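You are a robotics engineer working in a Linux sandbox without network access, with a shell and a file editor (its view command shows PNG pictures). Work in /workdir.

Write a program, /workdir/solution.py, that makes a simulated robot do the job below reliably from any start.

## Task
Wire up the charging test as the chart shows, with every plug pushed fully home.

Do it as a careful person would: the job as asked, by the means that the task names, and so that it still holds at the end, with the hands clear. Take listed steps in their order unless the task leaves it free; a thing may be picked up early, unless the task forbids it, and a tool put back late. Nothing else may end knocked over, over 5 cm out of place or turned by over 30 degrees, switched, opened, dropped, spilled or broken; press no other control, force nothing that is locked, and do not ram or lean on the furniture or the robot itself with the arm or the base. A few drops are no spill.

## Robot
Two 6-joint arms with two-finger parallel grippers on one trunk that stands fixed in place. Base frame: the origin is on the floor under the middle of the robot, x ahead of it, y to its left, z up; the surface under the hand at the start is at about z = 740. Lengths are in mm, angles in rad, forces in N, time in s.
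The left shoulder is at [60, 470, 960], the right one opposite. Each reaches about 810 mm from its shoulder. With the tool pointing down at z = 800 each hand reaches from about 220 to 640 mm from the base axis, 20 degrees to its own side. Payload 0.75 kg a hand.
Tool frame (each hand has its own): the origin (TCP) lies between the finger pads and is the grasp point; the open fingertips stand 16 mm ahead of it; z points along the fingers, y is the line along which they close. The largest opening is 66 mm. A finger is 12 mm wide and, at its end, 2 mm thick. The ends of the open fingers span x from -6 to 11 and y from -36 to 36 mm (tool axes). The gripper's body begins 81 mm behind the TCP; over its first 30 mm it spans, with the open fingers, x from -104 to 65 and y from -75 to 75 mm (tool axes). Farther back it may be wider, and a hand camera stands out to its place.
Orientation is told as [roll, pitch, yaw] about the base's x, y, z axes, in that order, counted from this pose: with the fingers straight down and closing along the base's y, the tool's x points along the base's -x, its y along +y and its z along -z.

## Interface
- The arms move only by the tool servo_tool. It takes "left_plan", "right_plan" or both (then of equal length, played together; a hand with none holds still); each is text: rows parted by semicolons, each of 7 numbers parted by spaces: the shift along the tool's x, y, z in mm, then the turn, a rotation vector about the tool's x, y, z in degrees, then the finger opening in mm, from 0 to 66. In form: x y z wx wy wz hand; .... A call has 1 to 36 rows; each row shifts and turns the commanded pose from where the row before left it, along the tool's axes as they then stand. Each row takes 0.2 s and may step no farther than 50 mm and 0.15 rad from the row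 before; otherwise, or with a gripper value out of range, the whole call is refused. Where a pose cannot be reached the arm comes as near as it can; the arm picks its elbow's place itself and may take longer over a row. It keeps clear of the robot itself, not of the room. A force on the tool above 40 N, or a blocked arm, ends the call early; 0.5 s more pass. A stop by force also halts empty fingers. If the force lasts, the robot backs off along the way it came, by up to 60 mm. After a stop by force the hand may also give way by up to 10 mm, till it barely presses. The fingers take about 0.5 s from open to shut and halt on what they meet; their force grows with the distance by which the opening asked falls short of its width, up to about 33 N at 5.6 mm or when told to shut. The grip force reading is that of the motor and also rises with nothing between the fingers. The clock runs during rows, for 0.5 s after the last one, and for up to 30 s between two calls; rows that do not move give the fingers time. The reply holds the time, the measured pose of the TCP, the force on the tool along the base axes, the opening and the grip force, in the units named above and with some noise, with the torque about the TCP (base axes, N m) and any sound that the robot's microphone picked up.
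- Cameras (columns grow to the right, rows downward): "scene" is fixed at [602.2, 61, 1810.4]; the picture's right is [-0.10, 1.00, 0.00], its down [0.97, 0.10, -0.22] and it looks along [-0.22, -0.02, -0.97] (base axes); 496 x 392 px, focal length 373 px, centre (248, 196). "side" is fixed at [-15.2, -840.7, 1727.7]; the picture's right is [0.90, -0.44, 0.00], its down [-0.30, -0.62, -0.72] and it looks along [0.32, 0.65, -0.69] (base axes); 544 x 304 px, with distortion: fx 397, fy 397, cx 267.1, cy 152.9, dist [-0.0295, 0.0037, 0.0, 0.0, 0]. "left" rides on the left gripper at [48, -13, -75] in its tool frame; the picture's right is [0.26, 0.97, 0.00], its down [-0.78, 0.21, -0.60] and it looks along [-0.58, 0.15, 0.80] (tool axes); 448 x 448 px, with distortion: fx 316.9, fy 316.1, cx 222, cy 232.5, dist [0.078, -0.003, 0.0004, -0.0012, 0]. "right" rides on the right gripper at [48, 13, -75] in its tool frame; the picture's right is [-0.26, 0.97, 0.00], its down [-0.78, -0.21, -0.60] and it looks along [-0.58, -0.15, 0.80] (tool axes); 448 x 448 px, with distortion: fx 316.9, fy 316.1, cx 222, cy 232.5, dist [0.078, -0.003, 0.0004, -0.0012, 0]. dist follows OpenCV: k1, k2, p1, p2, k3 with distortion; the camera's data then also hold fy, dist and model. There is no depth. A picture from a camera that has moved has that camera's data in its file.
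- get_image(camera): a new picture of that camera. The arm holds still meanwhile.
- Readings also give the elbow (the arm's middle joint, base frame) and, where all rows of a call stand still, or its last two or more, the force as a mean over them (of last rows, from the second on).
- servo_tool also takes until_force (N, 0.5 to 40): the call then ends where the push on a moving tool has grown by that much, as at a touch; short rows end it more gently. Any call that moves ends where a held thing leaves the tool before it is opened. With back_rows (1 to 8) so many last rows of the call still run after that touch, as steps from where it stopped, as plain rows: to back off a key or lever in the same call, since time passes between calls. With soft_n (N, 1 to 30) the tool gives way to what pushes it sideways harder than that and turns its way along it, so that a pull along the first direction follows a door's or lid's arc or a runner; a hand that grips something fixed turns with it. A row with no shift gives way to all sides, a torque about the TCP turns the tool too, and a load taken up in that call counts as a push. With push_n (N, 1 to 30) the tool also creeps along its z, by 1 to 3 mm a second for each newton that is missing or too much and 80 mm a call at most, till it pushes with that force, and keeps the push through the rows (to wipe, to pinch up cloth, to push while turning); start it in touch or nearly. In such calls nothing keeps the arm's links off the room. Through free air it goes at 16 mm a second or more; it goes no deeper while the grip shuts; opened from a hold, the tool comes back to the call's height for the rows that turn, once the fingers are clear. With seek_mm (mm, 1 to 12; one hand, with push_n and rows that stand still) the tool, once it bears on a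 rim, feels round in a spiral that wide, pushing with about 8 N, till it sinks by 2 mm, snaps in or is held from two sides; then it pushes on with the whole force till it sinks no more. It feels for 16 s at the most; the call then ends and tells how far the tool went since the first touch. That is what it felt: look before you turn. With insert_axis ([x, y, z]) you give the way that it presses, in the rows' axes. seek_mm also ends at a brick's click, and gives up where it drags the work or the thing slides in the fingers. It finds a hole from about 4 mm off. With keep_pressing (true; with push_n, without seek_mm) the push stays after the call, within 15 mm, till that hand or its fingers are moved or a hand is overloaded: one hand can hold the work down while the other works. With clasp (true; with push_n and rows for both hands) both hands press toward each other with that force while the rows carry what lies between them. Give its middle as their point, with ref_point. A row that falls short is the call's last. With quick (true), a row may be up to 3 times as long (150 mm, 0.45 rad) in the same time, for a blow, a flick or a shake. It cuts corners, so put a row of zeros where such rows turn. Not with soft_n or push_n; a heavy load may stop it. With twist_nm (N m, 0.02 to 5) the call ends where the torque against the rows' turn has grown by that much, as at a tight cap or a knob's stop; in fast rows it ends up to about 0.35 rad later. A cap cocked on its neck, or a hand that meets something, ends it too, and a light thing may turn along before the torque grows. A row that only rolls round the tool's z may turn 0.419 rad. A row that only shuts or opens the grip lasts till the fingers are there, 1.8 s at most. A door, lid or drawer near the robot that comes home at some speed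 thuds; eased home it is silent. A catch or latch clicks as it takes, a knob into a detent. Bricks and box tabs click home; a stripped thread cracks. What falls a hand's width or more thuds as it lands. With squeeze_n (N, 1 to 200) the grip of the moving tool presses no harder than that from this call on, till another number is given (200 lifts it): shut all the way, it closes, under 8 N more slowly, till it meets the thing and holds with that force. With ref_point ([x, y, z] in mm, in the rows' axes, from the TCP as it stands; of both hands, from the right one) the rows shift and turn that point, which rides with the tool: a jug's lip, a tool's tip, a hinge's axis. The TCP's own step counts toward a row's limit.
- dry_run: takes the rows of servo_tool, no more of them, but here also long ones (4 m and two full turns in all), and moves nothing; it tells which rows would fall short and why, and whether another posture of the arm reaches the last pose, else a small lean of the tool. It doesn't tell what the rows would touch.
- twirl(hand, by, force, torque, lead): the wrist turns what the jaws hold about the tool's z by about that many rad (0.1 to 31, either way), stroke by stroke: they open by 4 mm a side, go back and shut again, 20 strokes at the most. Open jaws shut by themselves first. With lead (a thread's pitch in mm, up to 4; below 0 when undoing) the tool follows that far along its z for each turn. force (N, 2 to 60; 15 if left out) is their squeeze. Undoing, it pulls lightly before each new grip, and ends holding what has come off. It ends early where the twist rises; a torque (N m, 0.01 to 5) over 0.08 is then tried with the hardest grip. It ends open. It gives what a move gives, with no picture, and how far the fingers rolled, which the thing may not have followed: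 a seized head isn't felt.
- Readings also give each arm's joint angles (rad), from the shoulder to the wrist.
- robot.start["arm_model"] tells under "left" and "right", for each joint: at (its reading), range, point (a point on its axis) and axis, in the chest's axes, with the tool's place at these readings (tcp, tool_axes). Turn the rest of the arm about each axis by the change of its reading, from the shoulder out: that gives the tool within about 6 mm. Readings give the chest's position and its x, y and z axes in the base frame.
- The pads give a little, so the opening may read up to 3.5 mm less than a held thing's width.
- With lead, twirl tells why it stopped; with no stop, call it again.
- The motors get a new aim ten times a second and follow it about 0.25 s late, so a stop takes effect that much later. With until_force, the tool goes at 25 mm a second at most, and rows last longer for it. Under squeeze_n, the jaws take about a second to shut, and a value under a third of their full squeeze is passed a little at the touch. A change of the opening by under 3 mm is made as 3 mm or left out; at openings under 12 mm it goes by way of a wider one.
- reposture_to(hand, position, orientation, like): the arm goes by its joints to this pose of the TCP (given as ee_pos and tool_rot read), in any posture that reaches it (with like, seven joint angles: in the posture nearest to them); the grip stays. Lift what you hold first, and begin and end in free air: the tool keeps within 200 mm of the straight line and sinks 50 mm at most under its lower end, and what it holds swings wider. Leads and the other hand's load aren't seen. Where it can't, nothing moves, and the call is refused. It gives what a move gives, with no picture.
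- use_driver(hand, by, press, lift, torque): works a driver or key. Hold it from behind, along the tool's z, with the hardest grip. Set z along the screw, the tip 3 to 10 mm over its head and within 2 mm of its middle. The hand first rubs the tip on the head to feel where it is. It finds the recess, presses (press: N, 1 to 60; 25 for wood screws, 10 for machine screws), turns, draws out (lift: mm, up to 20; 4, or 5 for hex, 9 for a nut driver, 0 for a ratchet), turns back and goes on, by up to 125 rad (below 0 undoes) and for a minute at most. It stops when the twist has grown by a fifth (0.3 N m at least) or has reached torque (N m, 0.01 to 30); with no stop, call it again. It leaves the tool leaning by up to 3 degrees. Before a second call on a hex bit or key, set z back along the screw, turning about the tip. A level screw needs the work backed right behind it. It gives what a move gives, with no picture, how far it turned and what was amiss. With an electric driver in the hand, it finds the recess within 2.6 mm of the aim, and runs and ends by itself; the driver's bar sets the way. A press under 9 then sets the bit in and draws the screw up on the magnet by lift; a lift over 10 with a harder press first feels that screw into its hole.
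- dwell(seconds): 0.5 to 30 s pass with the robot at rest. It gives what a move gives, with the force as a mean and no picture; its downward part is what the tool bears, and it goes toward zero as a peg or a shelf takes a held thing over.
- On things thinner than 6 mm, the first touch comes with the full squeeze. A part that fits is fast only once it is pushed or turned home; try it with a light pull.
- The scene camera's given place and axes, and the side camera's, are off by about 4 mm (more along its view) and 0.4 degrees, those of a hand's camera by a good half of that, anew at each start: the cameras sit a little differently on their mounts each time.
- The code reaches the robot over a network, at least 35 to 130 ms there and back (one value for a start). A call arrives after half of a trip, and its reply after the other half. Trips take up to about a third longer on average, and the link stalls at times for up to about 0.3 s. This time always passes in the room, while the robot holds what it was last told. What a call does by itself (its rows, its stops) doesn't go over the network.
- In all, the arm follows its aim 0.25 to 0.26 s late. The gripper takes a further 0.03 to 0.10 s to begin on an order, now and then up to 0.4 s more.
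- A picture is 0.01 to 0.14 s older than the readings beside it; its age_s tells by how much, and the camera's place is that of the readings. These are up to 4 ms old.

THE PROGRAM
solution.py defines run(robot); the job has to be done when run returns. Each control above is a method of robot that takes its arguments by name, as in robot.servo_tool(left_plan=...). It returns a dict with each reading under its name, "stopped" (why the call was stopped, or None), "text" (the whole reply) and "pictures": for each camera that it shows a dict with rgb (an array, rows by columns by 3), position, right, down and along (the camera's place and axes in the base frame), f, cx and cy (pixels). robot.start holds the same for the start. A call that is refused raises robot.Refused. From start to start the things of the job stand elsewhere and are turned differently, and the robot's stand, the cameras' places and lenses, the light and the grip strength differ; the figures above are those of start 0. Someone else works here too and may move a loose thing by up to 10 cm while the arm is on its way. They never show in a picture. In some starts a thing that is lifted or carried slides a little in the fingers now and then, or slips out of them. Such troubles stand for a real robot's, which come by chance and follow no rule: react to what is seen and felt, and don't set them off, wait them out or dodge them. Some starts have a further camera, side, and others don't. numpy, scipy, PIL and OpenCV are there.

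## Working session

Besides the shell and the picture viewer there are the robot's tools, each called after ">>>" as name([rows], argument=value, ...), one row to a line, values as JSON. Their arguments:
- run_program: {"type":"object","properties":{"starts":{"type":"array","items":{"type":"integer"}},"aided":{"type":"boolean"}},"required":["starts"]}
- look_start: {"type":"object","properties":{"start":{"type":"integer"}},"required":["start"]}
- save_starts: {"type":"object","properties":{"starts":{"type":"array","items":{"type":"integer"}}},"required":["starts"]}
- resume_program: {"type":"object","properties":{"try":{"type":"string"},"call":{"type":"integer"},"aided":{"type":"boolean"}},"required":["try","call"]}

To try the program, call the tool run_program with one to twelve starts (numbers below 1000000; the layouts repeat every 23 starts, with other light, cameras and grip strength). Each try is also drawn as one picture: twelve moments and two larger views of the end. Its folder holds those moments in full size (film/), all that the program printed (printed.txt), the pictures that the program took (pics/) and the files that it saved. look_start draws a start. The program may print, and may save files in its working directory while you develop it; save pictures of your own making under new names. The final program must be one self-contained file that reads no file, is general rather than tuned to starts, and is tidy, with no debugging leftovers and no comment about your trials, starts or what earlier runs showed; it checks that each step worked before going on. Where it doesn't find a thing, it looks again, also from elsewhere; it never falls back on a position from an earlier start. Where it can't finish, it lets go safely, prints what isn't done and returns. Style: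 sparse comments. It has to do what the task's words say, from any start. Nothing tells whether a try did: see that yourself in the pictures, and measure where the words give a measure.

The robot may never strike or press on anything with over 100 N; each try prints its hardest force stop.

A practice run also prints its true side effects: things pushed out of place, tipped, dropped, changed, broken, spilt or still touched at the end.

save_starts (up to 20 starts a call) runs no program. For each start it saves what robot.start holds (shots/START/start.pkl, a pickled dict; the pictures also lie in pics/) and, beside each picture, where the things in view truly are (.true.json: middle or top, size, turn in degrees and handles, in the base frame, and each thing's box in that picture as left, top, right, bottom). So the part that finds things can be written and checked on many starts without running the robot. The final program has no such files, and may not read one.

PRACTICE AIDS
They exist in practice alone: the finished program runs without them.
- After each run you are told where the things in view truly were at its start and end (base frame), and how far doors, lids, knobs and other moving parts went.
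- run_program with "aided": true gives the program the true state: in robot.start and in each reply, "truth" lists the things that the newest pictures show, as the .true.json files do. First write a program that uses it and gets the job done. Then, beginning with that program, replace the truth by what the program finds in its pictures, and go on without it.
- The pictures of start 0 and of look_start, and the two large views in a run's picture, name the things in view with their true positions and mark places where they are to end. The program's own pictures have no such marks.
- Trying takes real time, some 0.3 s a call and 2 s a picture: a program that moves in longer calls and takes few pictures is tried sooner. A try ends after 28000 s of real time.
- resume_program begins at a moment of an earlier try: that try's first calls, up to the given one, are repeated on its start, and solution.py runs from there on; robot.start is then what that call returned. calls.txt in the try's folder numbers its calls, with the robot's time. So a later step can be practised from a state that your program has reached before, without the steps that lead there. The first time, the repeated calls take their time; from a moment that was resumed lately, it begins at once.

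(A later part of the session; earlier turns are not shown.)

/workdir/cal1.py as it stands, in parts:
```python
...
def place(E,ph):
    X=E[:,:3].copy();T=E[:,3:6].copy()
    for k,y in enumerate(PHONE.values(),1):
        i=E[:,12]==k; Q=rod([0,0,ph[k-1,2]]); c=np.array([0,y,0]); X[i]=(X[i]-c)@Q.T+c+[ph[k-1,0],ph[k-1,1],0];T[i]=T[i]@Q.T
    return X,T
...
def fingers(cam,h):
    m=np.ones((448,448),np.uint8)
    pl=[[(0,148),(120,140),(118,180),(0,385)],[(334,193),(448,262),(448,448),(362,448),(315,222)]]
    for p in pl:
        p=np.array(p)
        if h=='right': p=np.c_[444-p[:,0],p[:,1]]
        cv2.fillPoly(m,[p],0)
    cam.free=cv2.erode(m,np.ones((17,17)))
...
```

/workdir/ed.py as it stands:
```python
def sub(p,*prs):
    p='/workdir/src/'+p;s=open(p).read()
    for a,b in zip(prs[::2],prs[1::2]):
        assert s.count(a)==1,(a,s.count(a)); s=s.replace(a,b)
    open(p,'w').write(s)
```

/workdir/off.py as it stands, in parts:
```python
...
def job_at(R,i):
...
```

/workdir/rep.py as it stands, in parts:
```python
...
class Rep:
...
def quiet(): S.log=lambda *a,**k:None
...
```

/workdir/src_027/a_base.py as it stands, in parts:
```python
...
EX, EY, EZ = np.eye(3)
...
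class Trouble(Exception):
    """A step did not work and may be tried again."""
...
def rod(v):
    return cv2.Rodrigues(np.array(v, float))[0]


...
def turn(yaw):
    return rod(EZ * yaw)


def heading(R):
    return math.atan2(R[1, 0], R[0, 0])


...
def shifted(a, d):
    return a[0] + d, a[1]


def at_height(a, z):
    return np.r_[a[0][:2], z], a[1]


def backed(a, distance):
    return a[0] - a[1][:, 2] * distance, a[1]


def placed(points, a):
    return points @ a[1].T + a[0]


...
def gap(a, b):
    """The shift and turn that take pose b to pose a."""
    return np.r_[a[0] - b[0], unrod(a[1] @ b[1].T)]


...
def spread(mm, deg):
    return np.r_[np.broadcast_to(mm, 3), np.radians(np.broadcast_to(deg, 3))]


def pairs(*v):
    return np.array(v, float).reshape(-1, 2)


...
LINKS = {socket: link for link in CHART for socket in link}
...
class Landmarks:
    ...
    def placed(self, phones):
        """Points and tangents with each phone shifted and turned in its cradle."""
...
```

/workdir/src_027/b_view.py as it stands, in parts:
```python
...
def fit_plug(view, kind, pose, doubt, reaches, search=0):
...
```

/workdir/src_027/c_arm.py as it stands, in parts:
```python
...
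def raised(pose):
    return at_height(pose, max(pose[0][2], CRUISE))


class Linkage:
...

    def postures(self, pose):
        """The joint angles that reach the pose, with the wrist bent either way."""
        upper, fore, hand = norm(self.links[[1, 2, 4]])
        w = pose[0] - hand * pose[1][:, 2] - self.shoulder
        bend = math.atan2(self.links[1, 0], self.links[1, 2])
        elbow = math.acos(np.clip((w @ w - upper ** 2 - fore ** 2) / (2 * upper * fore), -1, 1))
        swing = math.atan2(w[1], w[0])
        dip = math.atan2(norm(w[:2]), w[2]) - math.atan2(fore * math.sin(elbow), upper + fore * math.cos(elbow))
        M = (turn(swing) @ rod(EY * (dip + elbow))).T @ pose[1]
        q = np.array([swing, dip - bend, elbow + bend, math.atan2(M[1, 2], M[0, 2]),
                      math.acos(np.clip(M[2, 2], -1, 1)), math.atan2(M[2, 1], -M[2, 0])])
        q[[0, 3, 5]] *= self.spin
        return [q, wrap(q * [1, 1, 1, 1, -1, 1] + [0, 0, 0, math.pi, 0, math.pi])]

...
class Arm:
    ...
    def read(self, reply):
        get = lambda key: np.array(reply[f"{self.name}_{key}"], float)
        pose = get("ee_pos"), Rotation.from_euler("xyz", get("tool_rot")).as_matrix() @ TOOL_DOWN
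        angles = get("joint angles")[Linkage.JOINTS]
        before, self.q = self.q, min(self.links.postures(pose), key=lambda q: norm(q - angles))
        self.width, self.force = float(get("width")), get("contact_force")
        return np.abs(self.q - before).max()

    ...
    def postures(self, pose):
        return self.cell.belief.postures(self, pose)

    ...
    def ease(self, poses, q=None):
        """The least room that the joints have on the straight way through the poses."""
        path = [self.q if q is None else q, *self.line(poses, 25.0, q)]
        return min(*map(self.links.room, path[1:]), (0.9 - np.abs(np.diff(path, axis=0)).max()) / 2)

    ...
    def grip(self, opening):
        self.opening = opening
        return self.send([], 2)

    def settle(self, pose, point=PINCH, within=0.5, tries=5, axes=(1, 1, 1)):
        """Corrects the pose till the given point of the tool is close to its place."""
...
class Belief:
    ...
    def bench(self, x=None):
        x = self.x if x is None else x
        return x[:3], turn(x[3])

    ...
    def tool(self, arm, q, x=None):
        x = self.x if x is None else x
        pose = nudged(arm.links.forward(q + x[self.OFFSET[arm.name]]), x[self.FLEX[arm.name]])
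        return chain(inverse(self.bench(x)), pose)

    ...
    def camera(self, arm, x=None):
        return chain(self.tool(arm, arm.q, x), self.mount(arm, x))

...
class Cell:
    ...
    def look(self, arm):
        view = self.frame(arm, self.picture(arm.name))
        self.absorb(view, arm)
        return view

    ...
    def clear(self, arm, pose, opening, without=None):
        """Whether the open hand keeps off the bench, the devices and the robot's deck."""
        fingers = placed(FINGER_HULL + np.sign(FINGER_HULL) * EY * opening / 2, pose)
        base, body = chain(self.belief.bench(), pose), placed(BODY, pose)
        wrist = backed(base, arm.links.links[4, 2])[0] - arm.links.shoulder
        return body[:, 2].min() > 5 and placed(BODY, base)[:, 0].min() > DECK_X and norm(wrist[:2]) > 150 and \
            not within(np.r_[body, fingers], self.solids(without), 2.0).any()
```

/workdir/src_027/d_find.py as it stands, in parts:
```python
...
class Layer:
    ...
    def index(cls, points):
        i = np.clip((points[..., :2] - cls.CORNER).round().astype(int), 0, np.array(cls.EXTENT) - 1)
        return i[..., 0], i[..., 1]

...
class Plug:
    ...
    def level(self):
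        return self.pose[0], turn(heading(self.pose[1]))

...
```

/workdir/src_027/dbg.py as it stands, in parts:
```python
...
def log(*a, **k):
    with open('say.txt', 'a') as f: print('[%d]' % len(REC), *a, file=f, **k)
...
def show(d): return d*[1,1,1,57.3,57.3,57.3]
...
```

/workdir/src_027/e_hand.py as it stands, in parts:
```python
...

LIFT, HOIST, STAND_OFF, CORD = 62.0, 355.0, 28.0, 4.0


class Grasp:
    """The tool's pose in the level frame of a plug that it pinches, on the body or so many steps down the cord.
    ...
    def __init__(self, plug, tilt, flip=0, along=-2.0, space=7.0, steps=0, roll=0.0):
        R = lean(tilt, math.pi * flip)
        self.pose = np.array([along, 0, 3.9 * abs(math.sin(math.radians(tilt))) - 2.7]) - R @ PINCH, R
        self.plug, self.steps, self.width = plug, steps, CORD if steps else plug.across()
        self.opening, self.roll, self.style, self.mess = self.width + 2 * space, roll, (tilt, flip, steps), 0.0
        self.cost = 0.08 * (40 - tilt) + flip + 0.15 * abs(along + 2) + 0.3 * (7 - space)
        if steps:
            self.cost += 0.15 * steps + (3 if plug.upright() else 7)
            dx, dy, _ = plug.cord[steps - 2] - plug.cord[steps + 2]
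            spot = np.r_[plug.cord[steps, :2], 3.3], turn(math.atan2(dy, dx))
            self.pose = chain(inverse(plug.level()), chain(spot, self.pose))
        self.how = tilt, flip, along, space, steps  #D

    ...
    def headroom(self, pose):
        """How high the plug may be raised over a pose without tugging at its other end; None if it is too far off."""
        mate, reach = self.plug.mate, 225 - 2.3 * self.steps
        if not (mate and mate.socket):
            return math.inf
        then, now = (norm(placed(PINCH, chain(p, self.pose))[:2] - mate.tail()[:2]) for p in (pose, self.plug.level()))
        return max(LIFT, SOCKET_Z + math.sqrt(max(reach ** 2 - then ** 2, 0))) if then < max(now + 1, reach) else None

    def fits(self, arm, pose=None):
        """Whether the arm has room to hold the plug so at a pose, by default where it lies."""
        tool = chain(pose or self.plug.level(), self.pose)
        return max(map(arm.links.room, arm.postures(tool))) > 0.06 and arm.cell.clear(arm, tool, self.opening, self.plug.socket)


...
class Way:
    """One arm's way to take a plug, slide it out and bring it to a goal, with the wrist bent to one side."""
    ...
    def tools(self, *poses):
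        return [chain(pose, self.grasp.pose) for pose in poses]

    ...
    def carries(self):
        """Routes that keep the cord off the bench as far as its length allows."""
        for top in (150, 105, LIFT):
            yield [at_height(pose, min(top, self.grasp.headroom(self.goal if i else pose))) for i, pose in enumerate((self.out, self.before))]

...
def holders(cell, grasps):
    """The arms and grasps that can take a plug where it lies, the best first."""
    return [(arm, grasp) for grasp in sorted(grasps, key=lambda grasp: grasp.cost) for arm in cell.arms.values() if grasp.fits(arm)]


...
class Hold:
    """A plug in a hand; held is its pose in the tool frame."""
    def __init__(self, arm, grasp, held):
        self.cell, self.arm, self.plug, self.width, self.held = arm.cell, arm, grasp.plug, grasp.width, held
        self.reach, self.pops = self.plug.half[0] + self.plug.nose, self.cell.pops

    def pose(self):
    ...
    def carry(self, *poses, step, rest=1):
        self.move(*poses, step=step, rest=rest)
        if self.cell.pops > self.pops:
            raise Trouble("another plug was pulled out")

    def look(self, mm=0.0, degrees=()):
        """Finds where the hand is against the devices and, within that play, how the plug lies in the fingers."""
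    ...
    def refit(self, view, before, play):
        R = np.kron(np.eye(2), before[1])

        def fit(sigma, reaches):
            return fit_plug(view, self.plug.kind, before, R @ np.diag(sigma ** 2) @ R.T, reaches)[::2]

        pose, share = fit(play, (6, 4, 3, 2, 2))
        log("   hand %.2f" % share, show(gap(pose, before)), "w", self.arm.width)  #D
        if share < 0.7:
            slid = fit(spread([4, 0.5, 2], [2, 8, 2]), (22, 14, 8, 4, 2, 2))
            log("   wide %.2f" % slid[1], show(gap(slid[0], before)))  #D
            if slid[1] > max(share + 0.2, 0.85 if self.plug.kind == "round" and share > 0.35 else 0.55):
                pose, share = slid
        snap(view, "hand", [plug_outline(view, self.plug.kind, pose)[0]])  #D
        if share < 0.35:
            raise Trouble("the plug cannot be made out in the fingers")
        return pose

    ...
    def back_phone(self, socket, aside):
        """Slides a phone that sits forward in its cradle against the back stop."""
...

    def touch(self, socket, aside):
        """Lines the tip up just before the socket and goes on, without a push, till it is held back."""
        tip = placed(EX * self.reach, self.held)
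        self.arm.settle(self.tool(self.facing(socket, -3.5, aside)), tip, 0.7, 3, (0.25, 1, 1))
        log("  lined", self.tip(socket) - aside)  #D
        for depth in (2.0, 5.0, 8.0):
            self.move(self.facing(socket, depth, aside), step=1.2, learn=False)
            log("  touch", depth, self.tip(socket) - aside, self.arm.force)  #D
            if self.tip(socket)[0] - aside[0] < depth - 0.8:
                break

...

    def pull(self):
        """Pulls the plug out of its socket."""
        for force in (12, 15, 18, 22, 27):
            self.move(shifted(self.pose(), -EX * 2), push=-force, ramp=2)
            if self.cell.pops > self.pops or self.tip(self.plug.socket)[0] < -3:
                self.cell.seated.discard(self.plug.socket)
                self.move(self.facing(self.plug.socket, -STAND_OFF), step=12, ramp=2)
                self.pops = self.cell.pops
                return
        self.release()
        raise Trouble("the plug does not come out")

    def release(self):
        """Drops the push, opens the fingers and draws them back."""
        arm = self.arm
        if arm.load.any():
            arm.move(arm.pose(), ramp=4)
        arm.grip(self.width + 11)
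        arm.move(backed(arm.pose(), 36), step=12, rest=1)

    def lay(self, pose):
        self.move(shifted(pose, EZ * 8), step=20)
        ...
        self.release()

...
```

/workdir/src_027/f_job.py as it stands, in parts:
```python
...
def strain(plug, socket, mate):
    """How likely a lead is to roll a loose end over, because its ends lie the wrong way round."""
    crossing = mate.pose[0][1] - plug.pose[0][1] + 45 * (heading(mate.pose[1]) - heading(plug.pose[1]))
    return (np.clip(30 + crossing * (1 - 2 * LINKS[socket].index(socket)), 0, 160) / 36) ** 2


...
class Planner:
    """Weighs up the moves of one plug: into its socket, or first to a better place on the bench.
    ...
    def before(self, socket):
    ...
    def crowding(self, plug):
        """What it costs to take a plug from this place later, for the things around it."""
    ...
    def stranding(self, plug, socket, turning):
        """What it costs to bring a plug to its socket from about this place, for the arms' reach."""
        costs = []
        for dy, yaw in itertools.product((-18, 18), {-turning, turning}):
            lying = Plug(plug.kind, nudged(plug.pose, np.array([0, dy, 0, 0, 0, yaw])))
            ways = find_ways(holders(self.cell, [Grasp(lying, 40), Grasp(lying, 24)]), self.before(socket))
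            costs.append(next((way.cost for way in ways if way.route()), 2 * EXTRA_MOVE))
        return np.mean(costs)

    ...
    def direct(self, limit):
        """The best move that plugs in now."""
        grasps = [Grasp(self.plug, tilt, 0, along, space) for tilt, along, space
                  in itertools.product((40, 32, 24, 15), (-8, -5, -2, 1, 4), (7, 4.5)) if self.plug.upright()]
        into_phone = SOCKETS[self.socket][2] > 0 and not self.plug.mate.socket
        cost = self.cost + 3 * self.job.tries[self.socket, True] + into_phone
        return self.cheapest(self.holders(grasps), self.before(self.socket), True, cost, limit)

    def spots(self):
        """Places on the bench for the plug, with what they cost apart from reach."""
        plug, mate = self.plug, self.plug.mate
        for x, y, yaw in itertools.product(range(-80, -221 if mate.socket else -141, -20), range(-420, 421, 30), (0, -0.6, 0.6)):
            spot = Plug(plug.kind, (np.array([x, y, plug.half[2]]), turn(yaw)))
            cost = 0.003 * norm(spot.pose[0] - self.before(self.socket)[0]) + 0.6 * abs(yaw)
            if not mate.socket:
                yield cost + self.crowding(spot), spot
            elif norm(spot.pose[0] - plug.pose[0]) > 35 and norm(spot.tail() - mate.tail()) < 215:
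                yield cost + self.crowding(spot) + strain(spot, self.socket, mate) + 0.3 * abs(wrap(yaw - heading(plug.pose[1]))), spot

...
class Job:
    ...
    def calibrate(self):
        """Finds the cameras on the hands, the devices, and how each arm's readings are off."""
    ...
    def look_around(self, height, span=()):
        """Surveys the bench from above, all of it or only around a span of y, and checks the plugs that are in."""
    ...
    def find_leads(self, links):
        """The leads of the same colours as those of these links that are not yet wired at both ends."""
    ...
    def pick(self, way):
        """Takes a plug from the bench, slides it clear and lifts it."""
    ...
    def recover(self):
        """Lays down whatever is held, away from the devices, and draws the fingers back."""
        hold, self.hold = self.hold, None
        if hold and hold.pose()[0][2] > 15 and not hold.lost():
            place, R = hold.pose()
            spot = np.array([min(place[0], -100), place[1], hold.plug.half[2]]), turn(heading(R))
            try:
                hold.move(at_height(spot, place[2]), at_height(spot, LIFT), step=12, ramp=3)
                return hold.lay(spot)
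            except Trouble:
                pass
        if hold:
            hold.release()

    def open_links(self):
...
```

```bash
cd /workdir && cat off.py; cat > q23.py <<'E'
from off import *
R=Rep('027_start10');quiet();job=job_at(R,493);cell=job.cell
a,b,_=job.find_leads([S.LINKS['HUB 2']])[0];plug=a
P=S.Planner(job,plug,'HUB 2');arm=cell.arms['right'];goal=P.before('HUB 2')
for tilt in (50,40,32,24,15):
    g=S.Grasp(plug,tilt)
    print(tilt,'fits',g.fits(arm),g.fits(arm,goal),'head',g.headroom(goal),g.headroom(plug.level()))
    for bend in (0,1):
        w=S.Way(arm,g,bend,plug.level(),goal)
        start=S.backed(g.tool(),40)
        print('  ',bend,w.cost,[arm.postures(t)[bend].round(2) for t in (S.raised(start),g.tool(),*w.tools(w.before))],[round(w.ease(w.tools(S.at_height(w.out,62),*via,w.goal)),2) for via in w.carries()])
E
python3 q23.py
```

```text
from rep import *
import time,re
class Refused(Exception): pass
def job_at(R,i):
    R.Refused=Refused
    idx=[];j=i
    while j>0:
        r=R.L[j]
        if r['pictures']:
            R.at(j);h=list(r['pictures'])[0];a=R.cell.arms[h]
            if a.width>60 and a.pose()[0][2]>190: idx.append(j)
            elif idx: break
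        j-=1
        if len(idx)>=8 or (idx and j<idx[-1]-8): break
    views=[seen(R,j) for j in idx[::-1]]
    R.at(i);R.cell.seated=set(R.L[i]['seated'])
    job=S.Job(R);job.cell=R.cell
    job.survey=S.Survey([S.Layer(v,R.cell.solids()) for v in views]);job.views=views
    return job
def cloudpic(job,plug,sur,way=None):
    im=mosaic(job.survey).copy();c=(plug.pose[0][:2]-S.Layer.CORNER).astype(int)
    K=2;im=cv2.resize(im,None,fx=K,fy=K,interpolation=cv2.INTER_CUBIC)
    f=lambda P:((P[:,:2]-S.Layer.CORNER+.5)[:,::-1]*K).astype(np.int32)
    o=np.argsort(sur.points[:,2]);im2=im.copy()
    for (u,v),z in zip(f(sur.points[o]),sur.points[o,2]): cv2.rectangle(im2,(u-1,v-1),(u+2,v+2),(int(255-z*4.5),int(z*4.5),0),-1)
    im=cv2.addWeighted(im,.55,im2,.45,0)
    cv2.polylines(im,[f(plug.cord[:45])],False,(0,0,255))
    if way:
        for sol in S.finger_solids(way.grasp.opening): cv2.polylines(im,[cv2.convexHull(f(S.placed(sol,way.grasp.tool())))],True,(255,0,255))
        cv2.polylines(im,[f(np.array([plug.pose[0],way.out[0],way.goal[0]]))],False,(0,160,0))
    im=cv2.copyMakeBorder(im,300,300,300,300,0)
    return np.ascontiguousarray(im[300+c[0]*K-190:300+c[0]*K+130,300+c[1]*K-190:300+c[1]*K+190][::-1,::-1])
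50 fits True True head 101.17591829471326 179.238933034619
   0 2.467174781285318 [array([ 1.09,  0.79,  1.2 ,  0.65,  0.33, -0.65]), array([ 1.1 ,  1.14,  0.94,  0.79,  0.25, -0.79]), array([ 0.99,  0.82,  1.49, -1.22,  0.73,  2.05])] [np.float64(0.21), np.float64(0.15), np.float64(0.07)]
   1 2.467174781285318 [array([ 1.09,  0.79,  1.2 , -2.49, -0.36,  2.5 ]), array([ 1.1 ,  1.14,  0.94, -2.35, -0.29,  2.36]), array([ 0.99,  0.82,  1.49,  1.92, -0.76, -1.09])] [np.float64(-2.05), np.float64(-2.05), np.float64(-2.07)]
40 fits False True head 101.17591829471326 179.23893303461898
   0 inf [array([ 1.1 ,  0.88,  0.94,  0.3 ,  0.63, -0.3 ]), array([ 1.12,  1.21,  0.69,  0.32,  0.55, -0.32]), array([ 0.95,  0.81,  1.41, -0.88,  0.7 ,  1.71])] [np.float64(0.12), np.float64(0.12), np.float64(0.12)]
   1 inf [array([ 1.1 ,  0.88,  0.94, -2.84, -0.66,  2.84]), array([ 1.12,  1.21,  0.69, -2.82, -0.59,  2.82]), array([ 0.95,  0.81,  1.41,  2.26, -0.73, -1.43])] [np.float64(-1.69), np.float64(-1.69), np.float64(-1.74)]
32 fits False True head 101.17591829471326 179.23893303461898
   0 inf [array([ 1.12,  1.04,  0.58,  0.2 ,  0.96, -0.19]), array([ 1.12,  1.42,  0.2 ,  0.19,  0.96, -0.18]), array([ 0.91,  0.81,  1.33, -0.61,  0.74,  1.44])] [np.float64(-0.15), np.float64(-0.15), np.float64(-0.15)]
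   1 inf [array([ 1.12,  1.04,  0.58, -2.95, -0.99,  2.95]), array([ 1.12,  1.42,  0.2 , -2.95, -0.99,  2.96]), array([ 0.91,  0.81,  1.33,  2.53, -0.77, -1.7 ])] [np.float64(-0.15), np.float64(-0.15), np.float64(-0.15)]
24 fits False True head 101.17591829471326 179.238933034619
   0 inf [array([ 1.13,  1.22,  0.2 ,  0.14,  1.3 , -0.13]), array([ 1.13,  1.4 ,  0.2 ,  0.15,  1.11, -0.15]), array([ 0.87,  0.84,  1.22, -0.38,  0.83,  1.22])] [np.float64(-0.15), np.float64(-0.15), np.float64(-0.15)]
   1 inf [array([ 1.13,  1.22,  0.2 , -3.  , -1.33,  3.01]), array([ 1.13,  1.4 ,  0.2 , -3.  , -1.15,  3.  ]), array([ 0.87,  0.84,  1.22,  2.76, -0.87, -1.93])] [np.float64(-0.15), np.float64(-0.15), np.float64(-0.15)]
15 fits False True head 101.17591829471326 179.23893303461898
   0 inf [array([ 1.14,  1.21,  0.2 ,  0.11,  1.46, -0.12]), array([ 1.14,  1.38,  0.2 ,  0.11,  1.28, -0.12]), array([ 0.82,  0.9 ,  1.07, -0.17,  0.99,  1.03])] [np.float64(-0.15), np.float64(-0.15), np.float64(-0.15)]
   1 inf [array([ 1.14,  1.21,  0.2 , -3.04, -1.49,  3.03]), array([ 1.14,  1.38,  0.2 , -3.03, -1.32,  3.02]), array([ 0.82,  0.9 ,  1.07,  2.97, -1.02, -2.12])] [np.float64(-0.15), np.float64(-0.15), np.float64(-0.15)]
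```

```bash
cd /workdir && grep -c "slipped" runs/*/say.txt | grep -v ":0"; grep -h "TROUBLE" runs/*/say.txt | sed 's/.*TROUBLE//' | sort | uniq -c | sort -rn; grep -h "REPLY" runs/*/say.txt | sed 's/.*REPLY//' | cut -c1-110 | sed 's/[0-9.]\+/N/g' | sort | uniq -c | sort -rn | head -20; grep "   wide" runs/*/say.txt | grep -v "027_start1[09]" | cut -c1-120 | tail -30
```

```text
runs/017_start13/say.txt:1
     17  the plug is out of reach
     10  a lead is missing
      7  the plug does not lie where it was seen
      6  the plug is not between the fingers
      6  the cord from GREEN phone cannot be followed
      5  the plug does not go in
      5  the fingers did not shut on the plug alone
      5  the fingers did not come down around the plug
      4  another plug was pulled out
      3  the cord from RED phone cannot be followed
      2  the plug is not in METER IN
      2  the plug is not in HUB IN
      2  the plug is not home in METER OUT
      2  the plug cannot be made out in the fingers
      2  it found no way there; nothing moved
      1  the plug slipped out of the fingers
      1  the plug sits askew in the fingers
      1  the plug is not in YELLOW phone
      1  the plug is not in SUPPLY OUT
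      1  the plug is not in HUB 3
      1  the plug is not in HUB 2
      1  the plug is not home in YELLOW phone
      1  the plug is not home in METER IN
      1  the plug is not home in GREEN phone
      1  the plug is no longer there
      1  the cord from HUB 2 cannot be followed
    287  None ['stops so far: N, the hardest at N N']
    202  None ['heard: snap']
     51  None ['stops so far: N']
     17  stopped in row N (right hand): the arm was blocked; the commanded pose is now the measured one ['stopped in r
     10  None ['heard: pop']
      9  stopped in row N (right hand): the force on the tool passed its limit at N N (the readings are from after th
      5  stopped in row N (left hand): the force on the tool passed its limit at N N (the readings are from after the
      2  stopped in row N (left hand): the arm was blocked; the commanded pose is now the measured one ['stops so far:
      1  stopped in row N (right hand): the held thing left the tool; the commanded pose is now the measured one ['sto
      1  stopped in row N (left hand): the arm was blocked (hand on something outside); the commanded pose is now the 
      1  stopped in row N (left hand): it sank and bears again, or is held from two sides; the commanded pose is now t
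      1  None ['the right tool went since the first touch: [N, N, -N]']
runs/016_start0/say.txt:[104]    wide 0.67 [-0.12  0.15  0.25 -0.1   0.68  0.19]
runs/016_start0/say.txt:[126]    wide 1.00 [ 1.65  1.15  0.77 -4.91  9.11  0.75]
runs/016_start0/say.txt:[179]    wide 0.56 [ 4.46  0.41  1.04  0.5  -4.77  0.87]
runs/016_start0/say.txt:[209]    wide 0.65 [ 3.49  0.29  0.82  0.38 -7.58  0.37]
runs/016_start0/say.txt:[218]    wide 1.00 [-4.35 -0.43 -0.75 -0.25  4.93 -0.97]
runs/016_start7/say.txt:[294]    wide 0.95 [-2.69 -1.06  1.36  0.19 -0.69  0.58]
runs/017_start10/say.txt:[53]    wide 0.70 [ 5.32  0.47  0.91  0.64 -4.91  0.86]
runs/017_start10/say.txt:[62]    wide 0.59 [  4.79   0.33   1.12  -0.6  -11.1    0.02]
runs/017_start10/say.txt:[184]    wide 0.84 [ 4.15  0.33  0.82  0.68 -1.47  1.04]
runs/017_start10/say.txt:[210]    wide 0.70 [ 2.94  0.22  0.66  0.31 -3.44  0.49]
runs/017_start13/say.txt:[75]    wide 0.67 [ 4.26  0.43  0.45  0.22 -7.75  0.65]
runs/017_start13/say.txt:[377]    wide 0.63 [ 5.07  0.47  0.84  0.55 -4.77  1.01]
runs/017_start13/say.txt:[386]    wide 0.45 [ 4.36  0.34  0.76  0.31 -6.58  0.11]
runs/017_start9/say.txt:[95]    wide 0.89 [ -2.58  -0.04   3.28  -0.49 -16.46  -0.04]
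runs/017_start9/say.txt:[178]    wide 0.69 [-0.49 -0.01 -0.   -0.29 -1.08 -0.25]
runs/018_start11/say.txt:[323]    wide 0.95 [ 0.55 -0.84  2.06  4.11  8.83  1.1 ]
runs/018_start3/say.txt:[885]    wide 0.90 [ 1.93  0.08  0.83 -0.17  5.76 -0.19]
runs/018_start8/say.txt:[209]    wide 0.49 [-0.25 -0.15  0.83  1.57 -0.67 -0.23]
runs/026_start13/say.txt:[206]    wide 0.29 [ 0.32  0.08 -0.31 -0.    1.52  0.32]
runs/027_start11/say.txt:[210]    wide 0.82 [-2.59 -1.75  1.68 -0.39  0.63 -0.79]
```

```bash
cd /workdir && cat ed.py && python3 - <<'E'
from ed import sub
sub('c_arm.py',
'''    def postures(self, pose):
        return self.cell.belief.postures(self, pose)
''','''    def postures(self, pose):
        return self.cell.belief.postures(self, pose)

    def give(self):
        """How the tool yields to a force along x, per mm along x."""
        levers = self.links.levers(self.q) @ self.cell.belief.bench()[1]
        way = levers.T @ (levers[:, 0] / self.STIFFNESS)
        return way / way[0]
''')
sub('e_hand.py',
'''self.cost = 0.08 * (40 - tilt) + flip''','''self.cost = max(0.08 * (40 - tilt), 0.2 * (tilt - 40)) + flip''',
'''        self.reach, self.pops = self.plug.half[0] + self.plug.nose, self.cell.pops
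''','''        self.reach, self.pops, self.trail = self.plug.half[0] + self.plug.nose, self.cell.pops, []
''',
'''            raise Trouble("another plug was pulled out")
''','''            raise Trouble("another plug was pulled out")
        self.trail += poses
''',
'''        R = np.kron(np.eye(2), before[1])

        def fit(sigma, reaches):
            return fit_plug(view, self.plug.kind, before, R @ np.diag(sigma ** 2) @ R.T, reaches)[::2]

        pose, share = fit(play, (6, 4, 3, 2, 2))
        log("   hand %.2f" % share, show(gap(pose, before)), "w", self.arm.width)  #D
        if share < 0.7:
            slid = fit(spread([4, 0.5, 2], [2, 8, 2]), (22, 14, 8, 4, 2, 2))
            log("   wide %.2f" % slid[1], show(gap(slid[0], before)))  #D
            if slid[1] > max(share + 0.2, 0.85 if self.plug.kind == "round" and share > 0.35 else 0.55):
                pose, share = slid
''','''        """The plug's pose within the play or, if that fits badly, after it has rolled or slid in the fingers."""
        R, black = np.kron(np.eye(2), before[1]), self.plug.kind == "round"
        rolls = [0] if black else math.atan(self.held[1][1, 2] / self.held[1][1, 1]) + np.array([0, -0.2, 0.2])

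        def fit(sigma, reaches, rolls):
            fits = [fit_plug(view, self.plug.kind, (before[0], before[1] @ rod(EX * roll)), R @ np.diag(sigma ** 2) @ R.T, reaches)
                    for roll in rolls]
            return max(fits, key=lambda fit: fit[2] - 0.07 * (fit is not fits[0]))[::2]

        pose, share = fit(play, (6, 4, 3, 2, 2), [0])
        log("   hand %.2f" % share, show(gap(pose, before)), "w", self.arm.width)  #D
        if share < 0.85 and not black:
            rolled = fit(spread(0.6, [3, 2, 1.5]), (10, 6, 4, 3, 2, 2), rolls)
            log("   rolled %.2f" % rolled[1], show(gap(rolled[0], before)))  #D
            if rolled[1] > share + 0.1:
                pose, share = rolled
        if share < 0.7:
            slid = fit(spread([4, 0.5, 2], [3, 8, 2]), (22, 14, 8, 4, 2, 2), rolls)
            log("   wide %.2f" % slid[1], show(gap(slid[0], before)))  #D
            if slid[1] > max(share + 0.2, 0.85 if black and share > 0.35 else 0.55):
                pose, share = slid
''')
s=open('src/e_hand.py').read()
a=s.index('    def touch(self');b=s.index('    def pull(self')
s=s[:a]+'''    def touch(self, socket, aside, depths):
        """Lines the tip up just before the socket and goes on, without a push, till it is held back."""
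        tip = placed(EX * self.reach, self.held)
        self.arm.settle(self.tool(self.facing(socket, -3.5, aside)), tip, 0.7, 3, (0.25, 1, 1))
        log("  lined", self.tip(socket) - aside)  #D
        for depth in depths:
            self.move(self.facing(socket, depth, aside), step=1.2, learn=False)
            log("  touch", depth, self.tip(socket) - aside, self.arm.force)  #D
            if self.tip(socket)[0] - aside[0] < depth - 0.8:
                break

    def rock(self, socket, force):
        """Rolls a stuck plug a little each way under the push; tells whether it then goes on."""
        depth, R = self.tip(socket)[0], self.pose()[1]
        for roll in (0.06, 0.12, -0.06, -0.12):
            self.move((self.pose()[0] + EX * 0.8, R @ rod(EX * roll)), push=force)
            log("   rock", roll, self.tip(socket), self.arm.force, show(gap(self.pose(), (EX, R)))[3:])  #D
            if self.tip(socket)[0] > depth + 1.2:
                return True
        return False

    def press(self, socket, inside=False, doubt=False):
        """Pushes harder for as long as the plug goes in; tells whether it seems to be home."""
        snaps, depths, rocked = self.cell.snaps, [], self.plug.kind == "round"
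        for force in (10, 15, 19, 23, 27, 31):
            stopped = self.move(shifted(self.pose(), EX * 0.8), push=force, ramp=3 if force == 10 else 2)["stopped"]
            depths.append(self.tip(socket)[0])
            log("   press", force, self.tip(socket), self.arm.force)  #D
            if stopped or self.cell.snaps > snaps:
                break
            if force >= 19 and not inside and depths[-1] < depths[-2] + 0.45:
                begun = depths[-1] > depths[0] + 0.06 * force - 0.25
                if not rocked and (begun or doubt):
                    rocked, begun = True, self.rock(socket, force) or begun
                if not begun or self.cell.snaps > snaps:
                    break
        return self.cell.snaps > snaps or depths[-1] > max(depths[0] + 4, self.plug.nose - 1)

    def relax(self):
        if self.arm.load.any():
            self.arm.move(self.arm.pose(), ramp=3)

    def insert(self, socket):
        """Sets the tip on the socket and pushes the plug home; after a miss it backs off and aims anew.

        Pictures tell least about the plug's distance from the camera; the depth at which a miss ends makes up for that.
        """
        beyond, snaps, black = 0.0, self.cell.snaps, self.plug.kind == "round"
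        for attempt, aim in enumerate(AIMS):
            if not attempt or black:
                self.move(self.facing(socket, -STAND_OFF), step=25, rest=1)
                self.look(0.5, [1, 2, 1])
            self.move(self.facing(socket, -15), self.facing(socket, -7), step=8)
            self.look(0.3 * (not black), [0.5, 1.5, 0.5])
            tool = self.tool(self.facing(socket, self.plug.nose - 2 + beyond))
            if self.arm.ease([tool]) < 0.02 or not self.cell.clear(self.arm, tool, self.width, socket):
                raise Trouble("the plug sits askew in the fingers")
            sight = placed(EX * self.reach, self.pose()) - self.cell.belief.camera(self.arm)[0]
            aside = np.clip(0.7 * beyond * sight / sight[0], -2.5, 2.5) * [0, 1, 1]
            aside += [beyond, aim[0] - 0.4 + 1.1 * self.arm.give()[1], aim[1] + 0.4]
            self.back_phone(socket, aside)
            self.touch(socket, aside, (1.7, 4, 6.5) if attempt else (2, 4.5, 7))
            log("  tap aim", aside)  #D
            if self.cell.snaps > snaps or self.press(socket, doubt=attempt % 2):
                return
            beyond += (np.clip(self.tip(socket)[0] - 1.3, -4, 7) - beyond) / (attempt + 1) ** 0.5
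            self.relax()
            if self.cell.snaps > snaps:
                return
        self.move(self.facing(socket, -STAND_OFF), step=8)
        raise Trouble("the plug does not go in")

'''+s[b:]
s=s.replace('''        arm = self.arm
        if arm.load.any():
            arm.move(arm.pose(), ramp=4)
        arm.grip(self.width + 11)
        arm.move(backed(arm.pose(), 36), step=12, rest=1)
''','''        self.relax()
        self.arm.grip(self.width + 11)
        self.arm.move(backed(self.arm.pose(), 36), step=12, rest=1)
''').replace("self.arm.move(self.arm.pose(), ramp=3)","self.arm.move(self.arm.pose(), ramp=4)")
s=s.replace('''LIFT, HOIST, STAND_OFF, CORD = 62.0, 355.0, 28.0, 4.0
''','''LIFT, HOIST, STAND_OFF, CORD = 62.0, 355.0, 28.0, 4.0
AIMS = pairs(0, 0, 0, 0, 0, 1, 0, -1, 1.2, 0, -1.2, 0, 0, 2, 0, -2, 0, 0, 2.2, 0.5, -2.2, 0.5, 0, 0)
''')
open('src/e_hand.py','w').write(s)
sub('f_job.py',
'np.clip(30 + crossing','np.clip(50 + crossing',
'holders(self.cell, [Grasp(lying, 40), Grasp(lying, 24)])','holders(self.cell, [Grasp(lying, tilt) for tilt in (48, 40, 24)])',
'itertools.product((40, 32, 24, 15), (-8','itertools.product((48, 40, 32, 24, 15), (-8',
'''        for x, y, yaw in itertools.product(range(-80, -221 if mate.socket else -141, -20), range(-420, 421, 30), (0, -0.6, 0.6)):
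''','''        yaws = (0, -0.6, 0.6, -1.2, 1.2)[:5 if mate.socket else 3]
        for x, y, yaw in itertools.product(range(-80, -221 if mate.socket else -141, -20), range(-420, 421, 30), yaws):
''',
'''self.before(self.socket)[0]) + 0.6 * abs(yaw)
            if not mate.socket:
                yield cost + self.crowding(spot), spot''','''self.before(self.socket)[0])
            if not mate.socket:
                yield cost + self.crowding(spot) + 0.6 * abs(yaw), spot''',
'''        """Lays down whatever is held, away from the devices, and draws the fingers back."""''',
'''        """Lays down whatever is held and draws the fingers back; the end of a begun link goes back the way it came."""''',
'''            spot = np.array([min(place[0], -100), place[1], hold.plug.half[2]]), turn(heading(R))
            try:
                hold.move(at_height(spot, place[2]), at_height(spot, LIFT), step=12, ramp=3)
                return hold.lay(spot)
''','''            spot = np.array([min(place[0], -110), place[1], hold.plug.half[2]]), turn(heading(R))
            route = [spot, at_height(spot, LIFT), at_height(spot, place[2])]
            if hold.trail and set(self.link) & self.cell.seated:
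                route = hold.trail
            try:
                hold.move(*route[:0:-1], step=15, ramp=3)
                return hold.lay(route[0])
''')
E
cat > src/y4.py <<'E'


def run(robot):
    job = Job(robot)
    cell = job.cell
    job.calibrate()
    job.look_around(240)
    found = job.find_leads(job.open_links())
    mode = MODES[round(cell.belief.x[0] / 50)]
    lead = min((l for l in found if l[0].kind == 'wide'), key=lambda l: abs(l[0].pose[0][1] - (100 if mode else -100)))
    plug, socket = ((lead[0], 'HUB 3'), (lead[0], 'HUB 2'), (lead[1], 'METER IN'))[mode]
    move = Planner(job, plug, socket).direct(90)
    job.link = LINKS[socket]
    job.pick(move.way)
    hold = job.hold
    hold.carry(move.via[0], step=25)
    hold.carry(move.via[1], step=15, rest=8)
    hold.carry(move.via[-1], step=20)
    facing = Hold.facing
    global AIMS
    AIMS = AIMS[:2]
    for err in (8, -8, 5, -5, 11, -11, 3, -3, 0):
        log('ERR', err)
        Hold.facing = lambda self, s, d, a=np.zeros(3): (facing(self, s, d, a)[0], facing(self, s, d, a)[1] @ rod(EX * math.radians(err)))
        snaps = cell.snaps
        try:
            hold.insert(socket)
            log('IN', cell.snaps - snaps, hold.arm.width)
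            hold.relax()
            hold.plug.socket, hold.pops = socket, cell.pops
            hold.pull()
        except Trouble as t:
            log('TROUBLE', t)
            if 'go in' not in str(t): break
    job.recover()

MODES = {11: 0, 10: 1, 9: 2}
E
./mk.sh a_ b_ c_ d_ e_ f_ y4
```

```text
def sub(p,*prs):
    p='/workdir/src/'+p;s=open(p).read()
    for a,b in zip(prs[::2],prs[1::2]):
        assert s.count(a)==1,(a,s.count(a)); s=s.replace(a,b)
    open(p,'w').write(s)
```

>>> run_program(starts=[10,3,13])

```text
start 10: the program ran to its end; ended at 360 s after 283 calls; force stops 0; side effects: none; picture: runs/028_start10/film.png
truly, at the start (base frame, mm): charging lead middle [408.0, 104.0, 742.0]; wide plug middle [464.0, 191.0, 744.0], turned -63.0 degrees; narrow plug middle [511.0, 99.0, 744.0], turned -64.0 degrees; charging lead middle [324.0, 61.0, 744.0]; wide plug middle [424.0, 95.0, 745.0], turned -99.0 degrees; narrow plug middle [399.0, -5.0, 744.0], turned -101.0 degrees; charging lead middle [363.0, 37.0, 744.0]; wide plug middle [463.0, 52.0, 746.0], turned -114.0 degrees; narrow plug middle [425.0, -49.0, 744.0], turned -116.0 degrees; charging lead middle [401.0, -492.0, 742.0]; wide plug middle [486.0, -434.0, 744.0], turned -87.0 degrees; narrow plug middle [492.0, -538.0, 744.0], turned -87.0 degrees; power lead middle [294.0, -205.0, 742.0]; round plug middle [369.0, -133.0, 745.0], turned -76.0 degrees; round plug middle [393.0, -234.0, 745.0], turned -76.0 degrees; cased phone middle [611.0, 63.0, 776.0], turned -90.0 degrees
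truly, at the end (base frame, mm): charging lead middle [408.0, 104.0, 742.0]; wide plug middle [464.0, 191.0, 744.0], turned -63.0 degrees; narrow plug middle [511.0, 99.0, 744.0], turned -64.0 degrees; charging lead middle [324.0, 61.0, 744.0]; wide plug middle [424.0, 95.0, 745.0], turned -99.0 degrees; narrow plug middle [399.0, -5.0, 744.0], turned -101.0 degrees; charging lead middle [363.0, 37.0, 744.0]; wide plug middle [463.0, 52.0, 746.0], turned -114.0 degrees; narrow plug middle [425.0, -49.0, 744.0], turned -117.0 degrees; charging lead middle [348.0, -88.0, 743.0]; wide plug middle [425.0, -98.0, 746.0], turned -124.0 degrees; narrow plug middle [435.0, -141.0, 744.0], turned -110.0 degrees; power lead middle [294.0, -205.0, 742.0]; round plug middle [369.0, -133.0, 745.0], turned -77.0 degrees; round plug middle [393.0, -234.0, 745.0], turned -76.0 degrees; cased phone middle [611.0, 63.0, 776.0], turned -90.0 degrees

start 3: the program ran to its end; ended at 358 s after 277 calls; force stops 0; side effects: none; picture: runs/028_start3/film.png
truly, at the start (base frame, mm): charging lead middle [246.0, 237.0, 742.0]; wide plug middle [347.0, 255.0, 744.0], turned -111.0 degrees; narrow plug middle [311.0, 157.0, 744.0], turned -111.0 degrees; charging lead middle [334.0, -14.0, 742.0]; wide plug middle [375.0, 76.0, 744.0], turned -61.0 degrees; narrow plug middle [442.0, -11.0, 744.0], turned -58.0 degrees; charging lead middle [334.0, -8.0, 744.0]; wide plug middle [433.0, 34.0, 744.0], turned -97.0 degrees; narrow plug middle [411.0, -70.0, 744.0], turned -93.0 degrees; charging lead middle [315.0, -340.0, 742.0]; wide plug middle [407.0, -294.0, 744.0], turned -95.0 degrees; narrow plug middle [399.0, -398.0, 744.0], turned -95.0 degrees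; power lead middle [265.0, -169.0, 742.0]; round plug middle [364.0, -137.0, 745.0], turned -102.0 degrees; round plug middle [342.0, -239.0, 745.0], turned -102.0 degrees; cased phone middle [561.0, -318.0, 776.0], turned -90.0 degrees
truly, at the end (base frame, mm): charging lead middle [246.0, 237.0, 742.0]; wide plug middle [347.0, 255.0, 744.0], turned -111.0 degrees; narrow plug middle [311.0, 157.0, 744.0], turned -111.0 degrees; charging lead middle [266.0, 9.0, 743.0]; wide plug middle [383.0, 41.0, 745.0], turned -92.0 degrees; narrow plug middle [305.0, -92.0, 744.0], turned -132.0 degrees; charging lead middle [342.0, 20.0, 742.0]; wide plug middle [436.0, 36.0, 744.0], turned -116.0 degrees; narrow plug middle [415.0, -57.0, 744.0], turned -109.0 degrees; charging lead middle [315.0, -340.0, 742.0]; wide plug middle [407.0, -294.0, 744.0], turned -95.0 degrees; narrow plug middle [399.0, -398.0, 744.0], turned -95.0 degrees; power lead middle [265.0, -169.0, 742.0]; round plug middle [364.0, -137.0, 745.0], turned -102.0 degrees; round plug middle [342.0, -239.0, 745.0], turned -102.0 degrees; cased phone middle [561.0, 163.0, 776.0], turned -90.0 degrees

start 13: the program ran to its end; ended at 204 s after 148 calls; force stops 0; side effects: none; picture: runs/028_start13/film.png
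truly, at the start (base frame, mm): charging lead middle [306.0, 300.0, 742.0]; wide plug middle [398.0, 346.0, 744.0], turned -94.0 degrees; narrow plug middle [391.0, 242.0, 744.0], turned -94.0 degrees; charging lead middle [228.0, 157.0, 742.0]; wide plug middle [316.0, 211.0, 744.0], turned -89.0 degrees; narrow plug middle [318.0, 107.0, 744.0], turned -89.0 degrees; charging lead middle [273.0, -55.0, 742.0]; wide plug middle [370.0, -19.0, 744.0], turned -101.0 degrees; narrow plug middle [351.0, -122.0, 744.0], turned -101.0 degrees; charging lead middle [256.0, -455.0, 742.0]; wide plug middle [309.0, -366.0, 744.0], turned -62.0 degrees; narrow plug middle [359.0, -458.0, 744.0], turned -62.0 degrees; power lead middle [269.0, -207.0, 742.0]; round plug middle [368.0, -177.0, 745.0], turned -103.0 degrees; round plug middle [345.0, -278.0, 745.0], turned -103.0 degrees; cased phone middle [511.0, 113.0, 776.0], turned -90.0 degrees
truly, at the end (base frame, mm): charging lead middle [306.0, 300.0, 742.0]; wide plug middle [398.0, 346.0, 744.0], turned -94.0 degrees; narrow plug middle [391.0, 242.0, 744.0], turned -94.0 degrees; charging lead middle [228.0, 157.0, 742.0]; wide plug middle [316.0, 211.0, 744.0], turned -89.0 degrees; narrow plug middle [318.0, 107.0, 744.0], turned -89.0 degrees; charging lead middle [242.0, -181.0, 744.0]; wide plug middle [322.0, -86.0, 744.0], turned -57.0 degrees; narrow plug middle [328.0, -240.0, 746.0], turned -88.0 degrees; charging lead middle [256.0, -455.0, 742.0]; wide plug middle [309.0, -366.0, 744.0], turned -62.0 degrees; narrow plug middle [359.0, -458.0, 744.0], turned -62.0 degrees; power lead middle [269.0, -207.0, 742.0]; round plug middle [368.0, -177.0, 745.0], turned -103.0 degrees; round plug middle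 [345.0, -278.0, 745.0], turned -103.0 degrees; cased phone middle [511.0, -368.0, 776.0], turned -90.0 degrees
```

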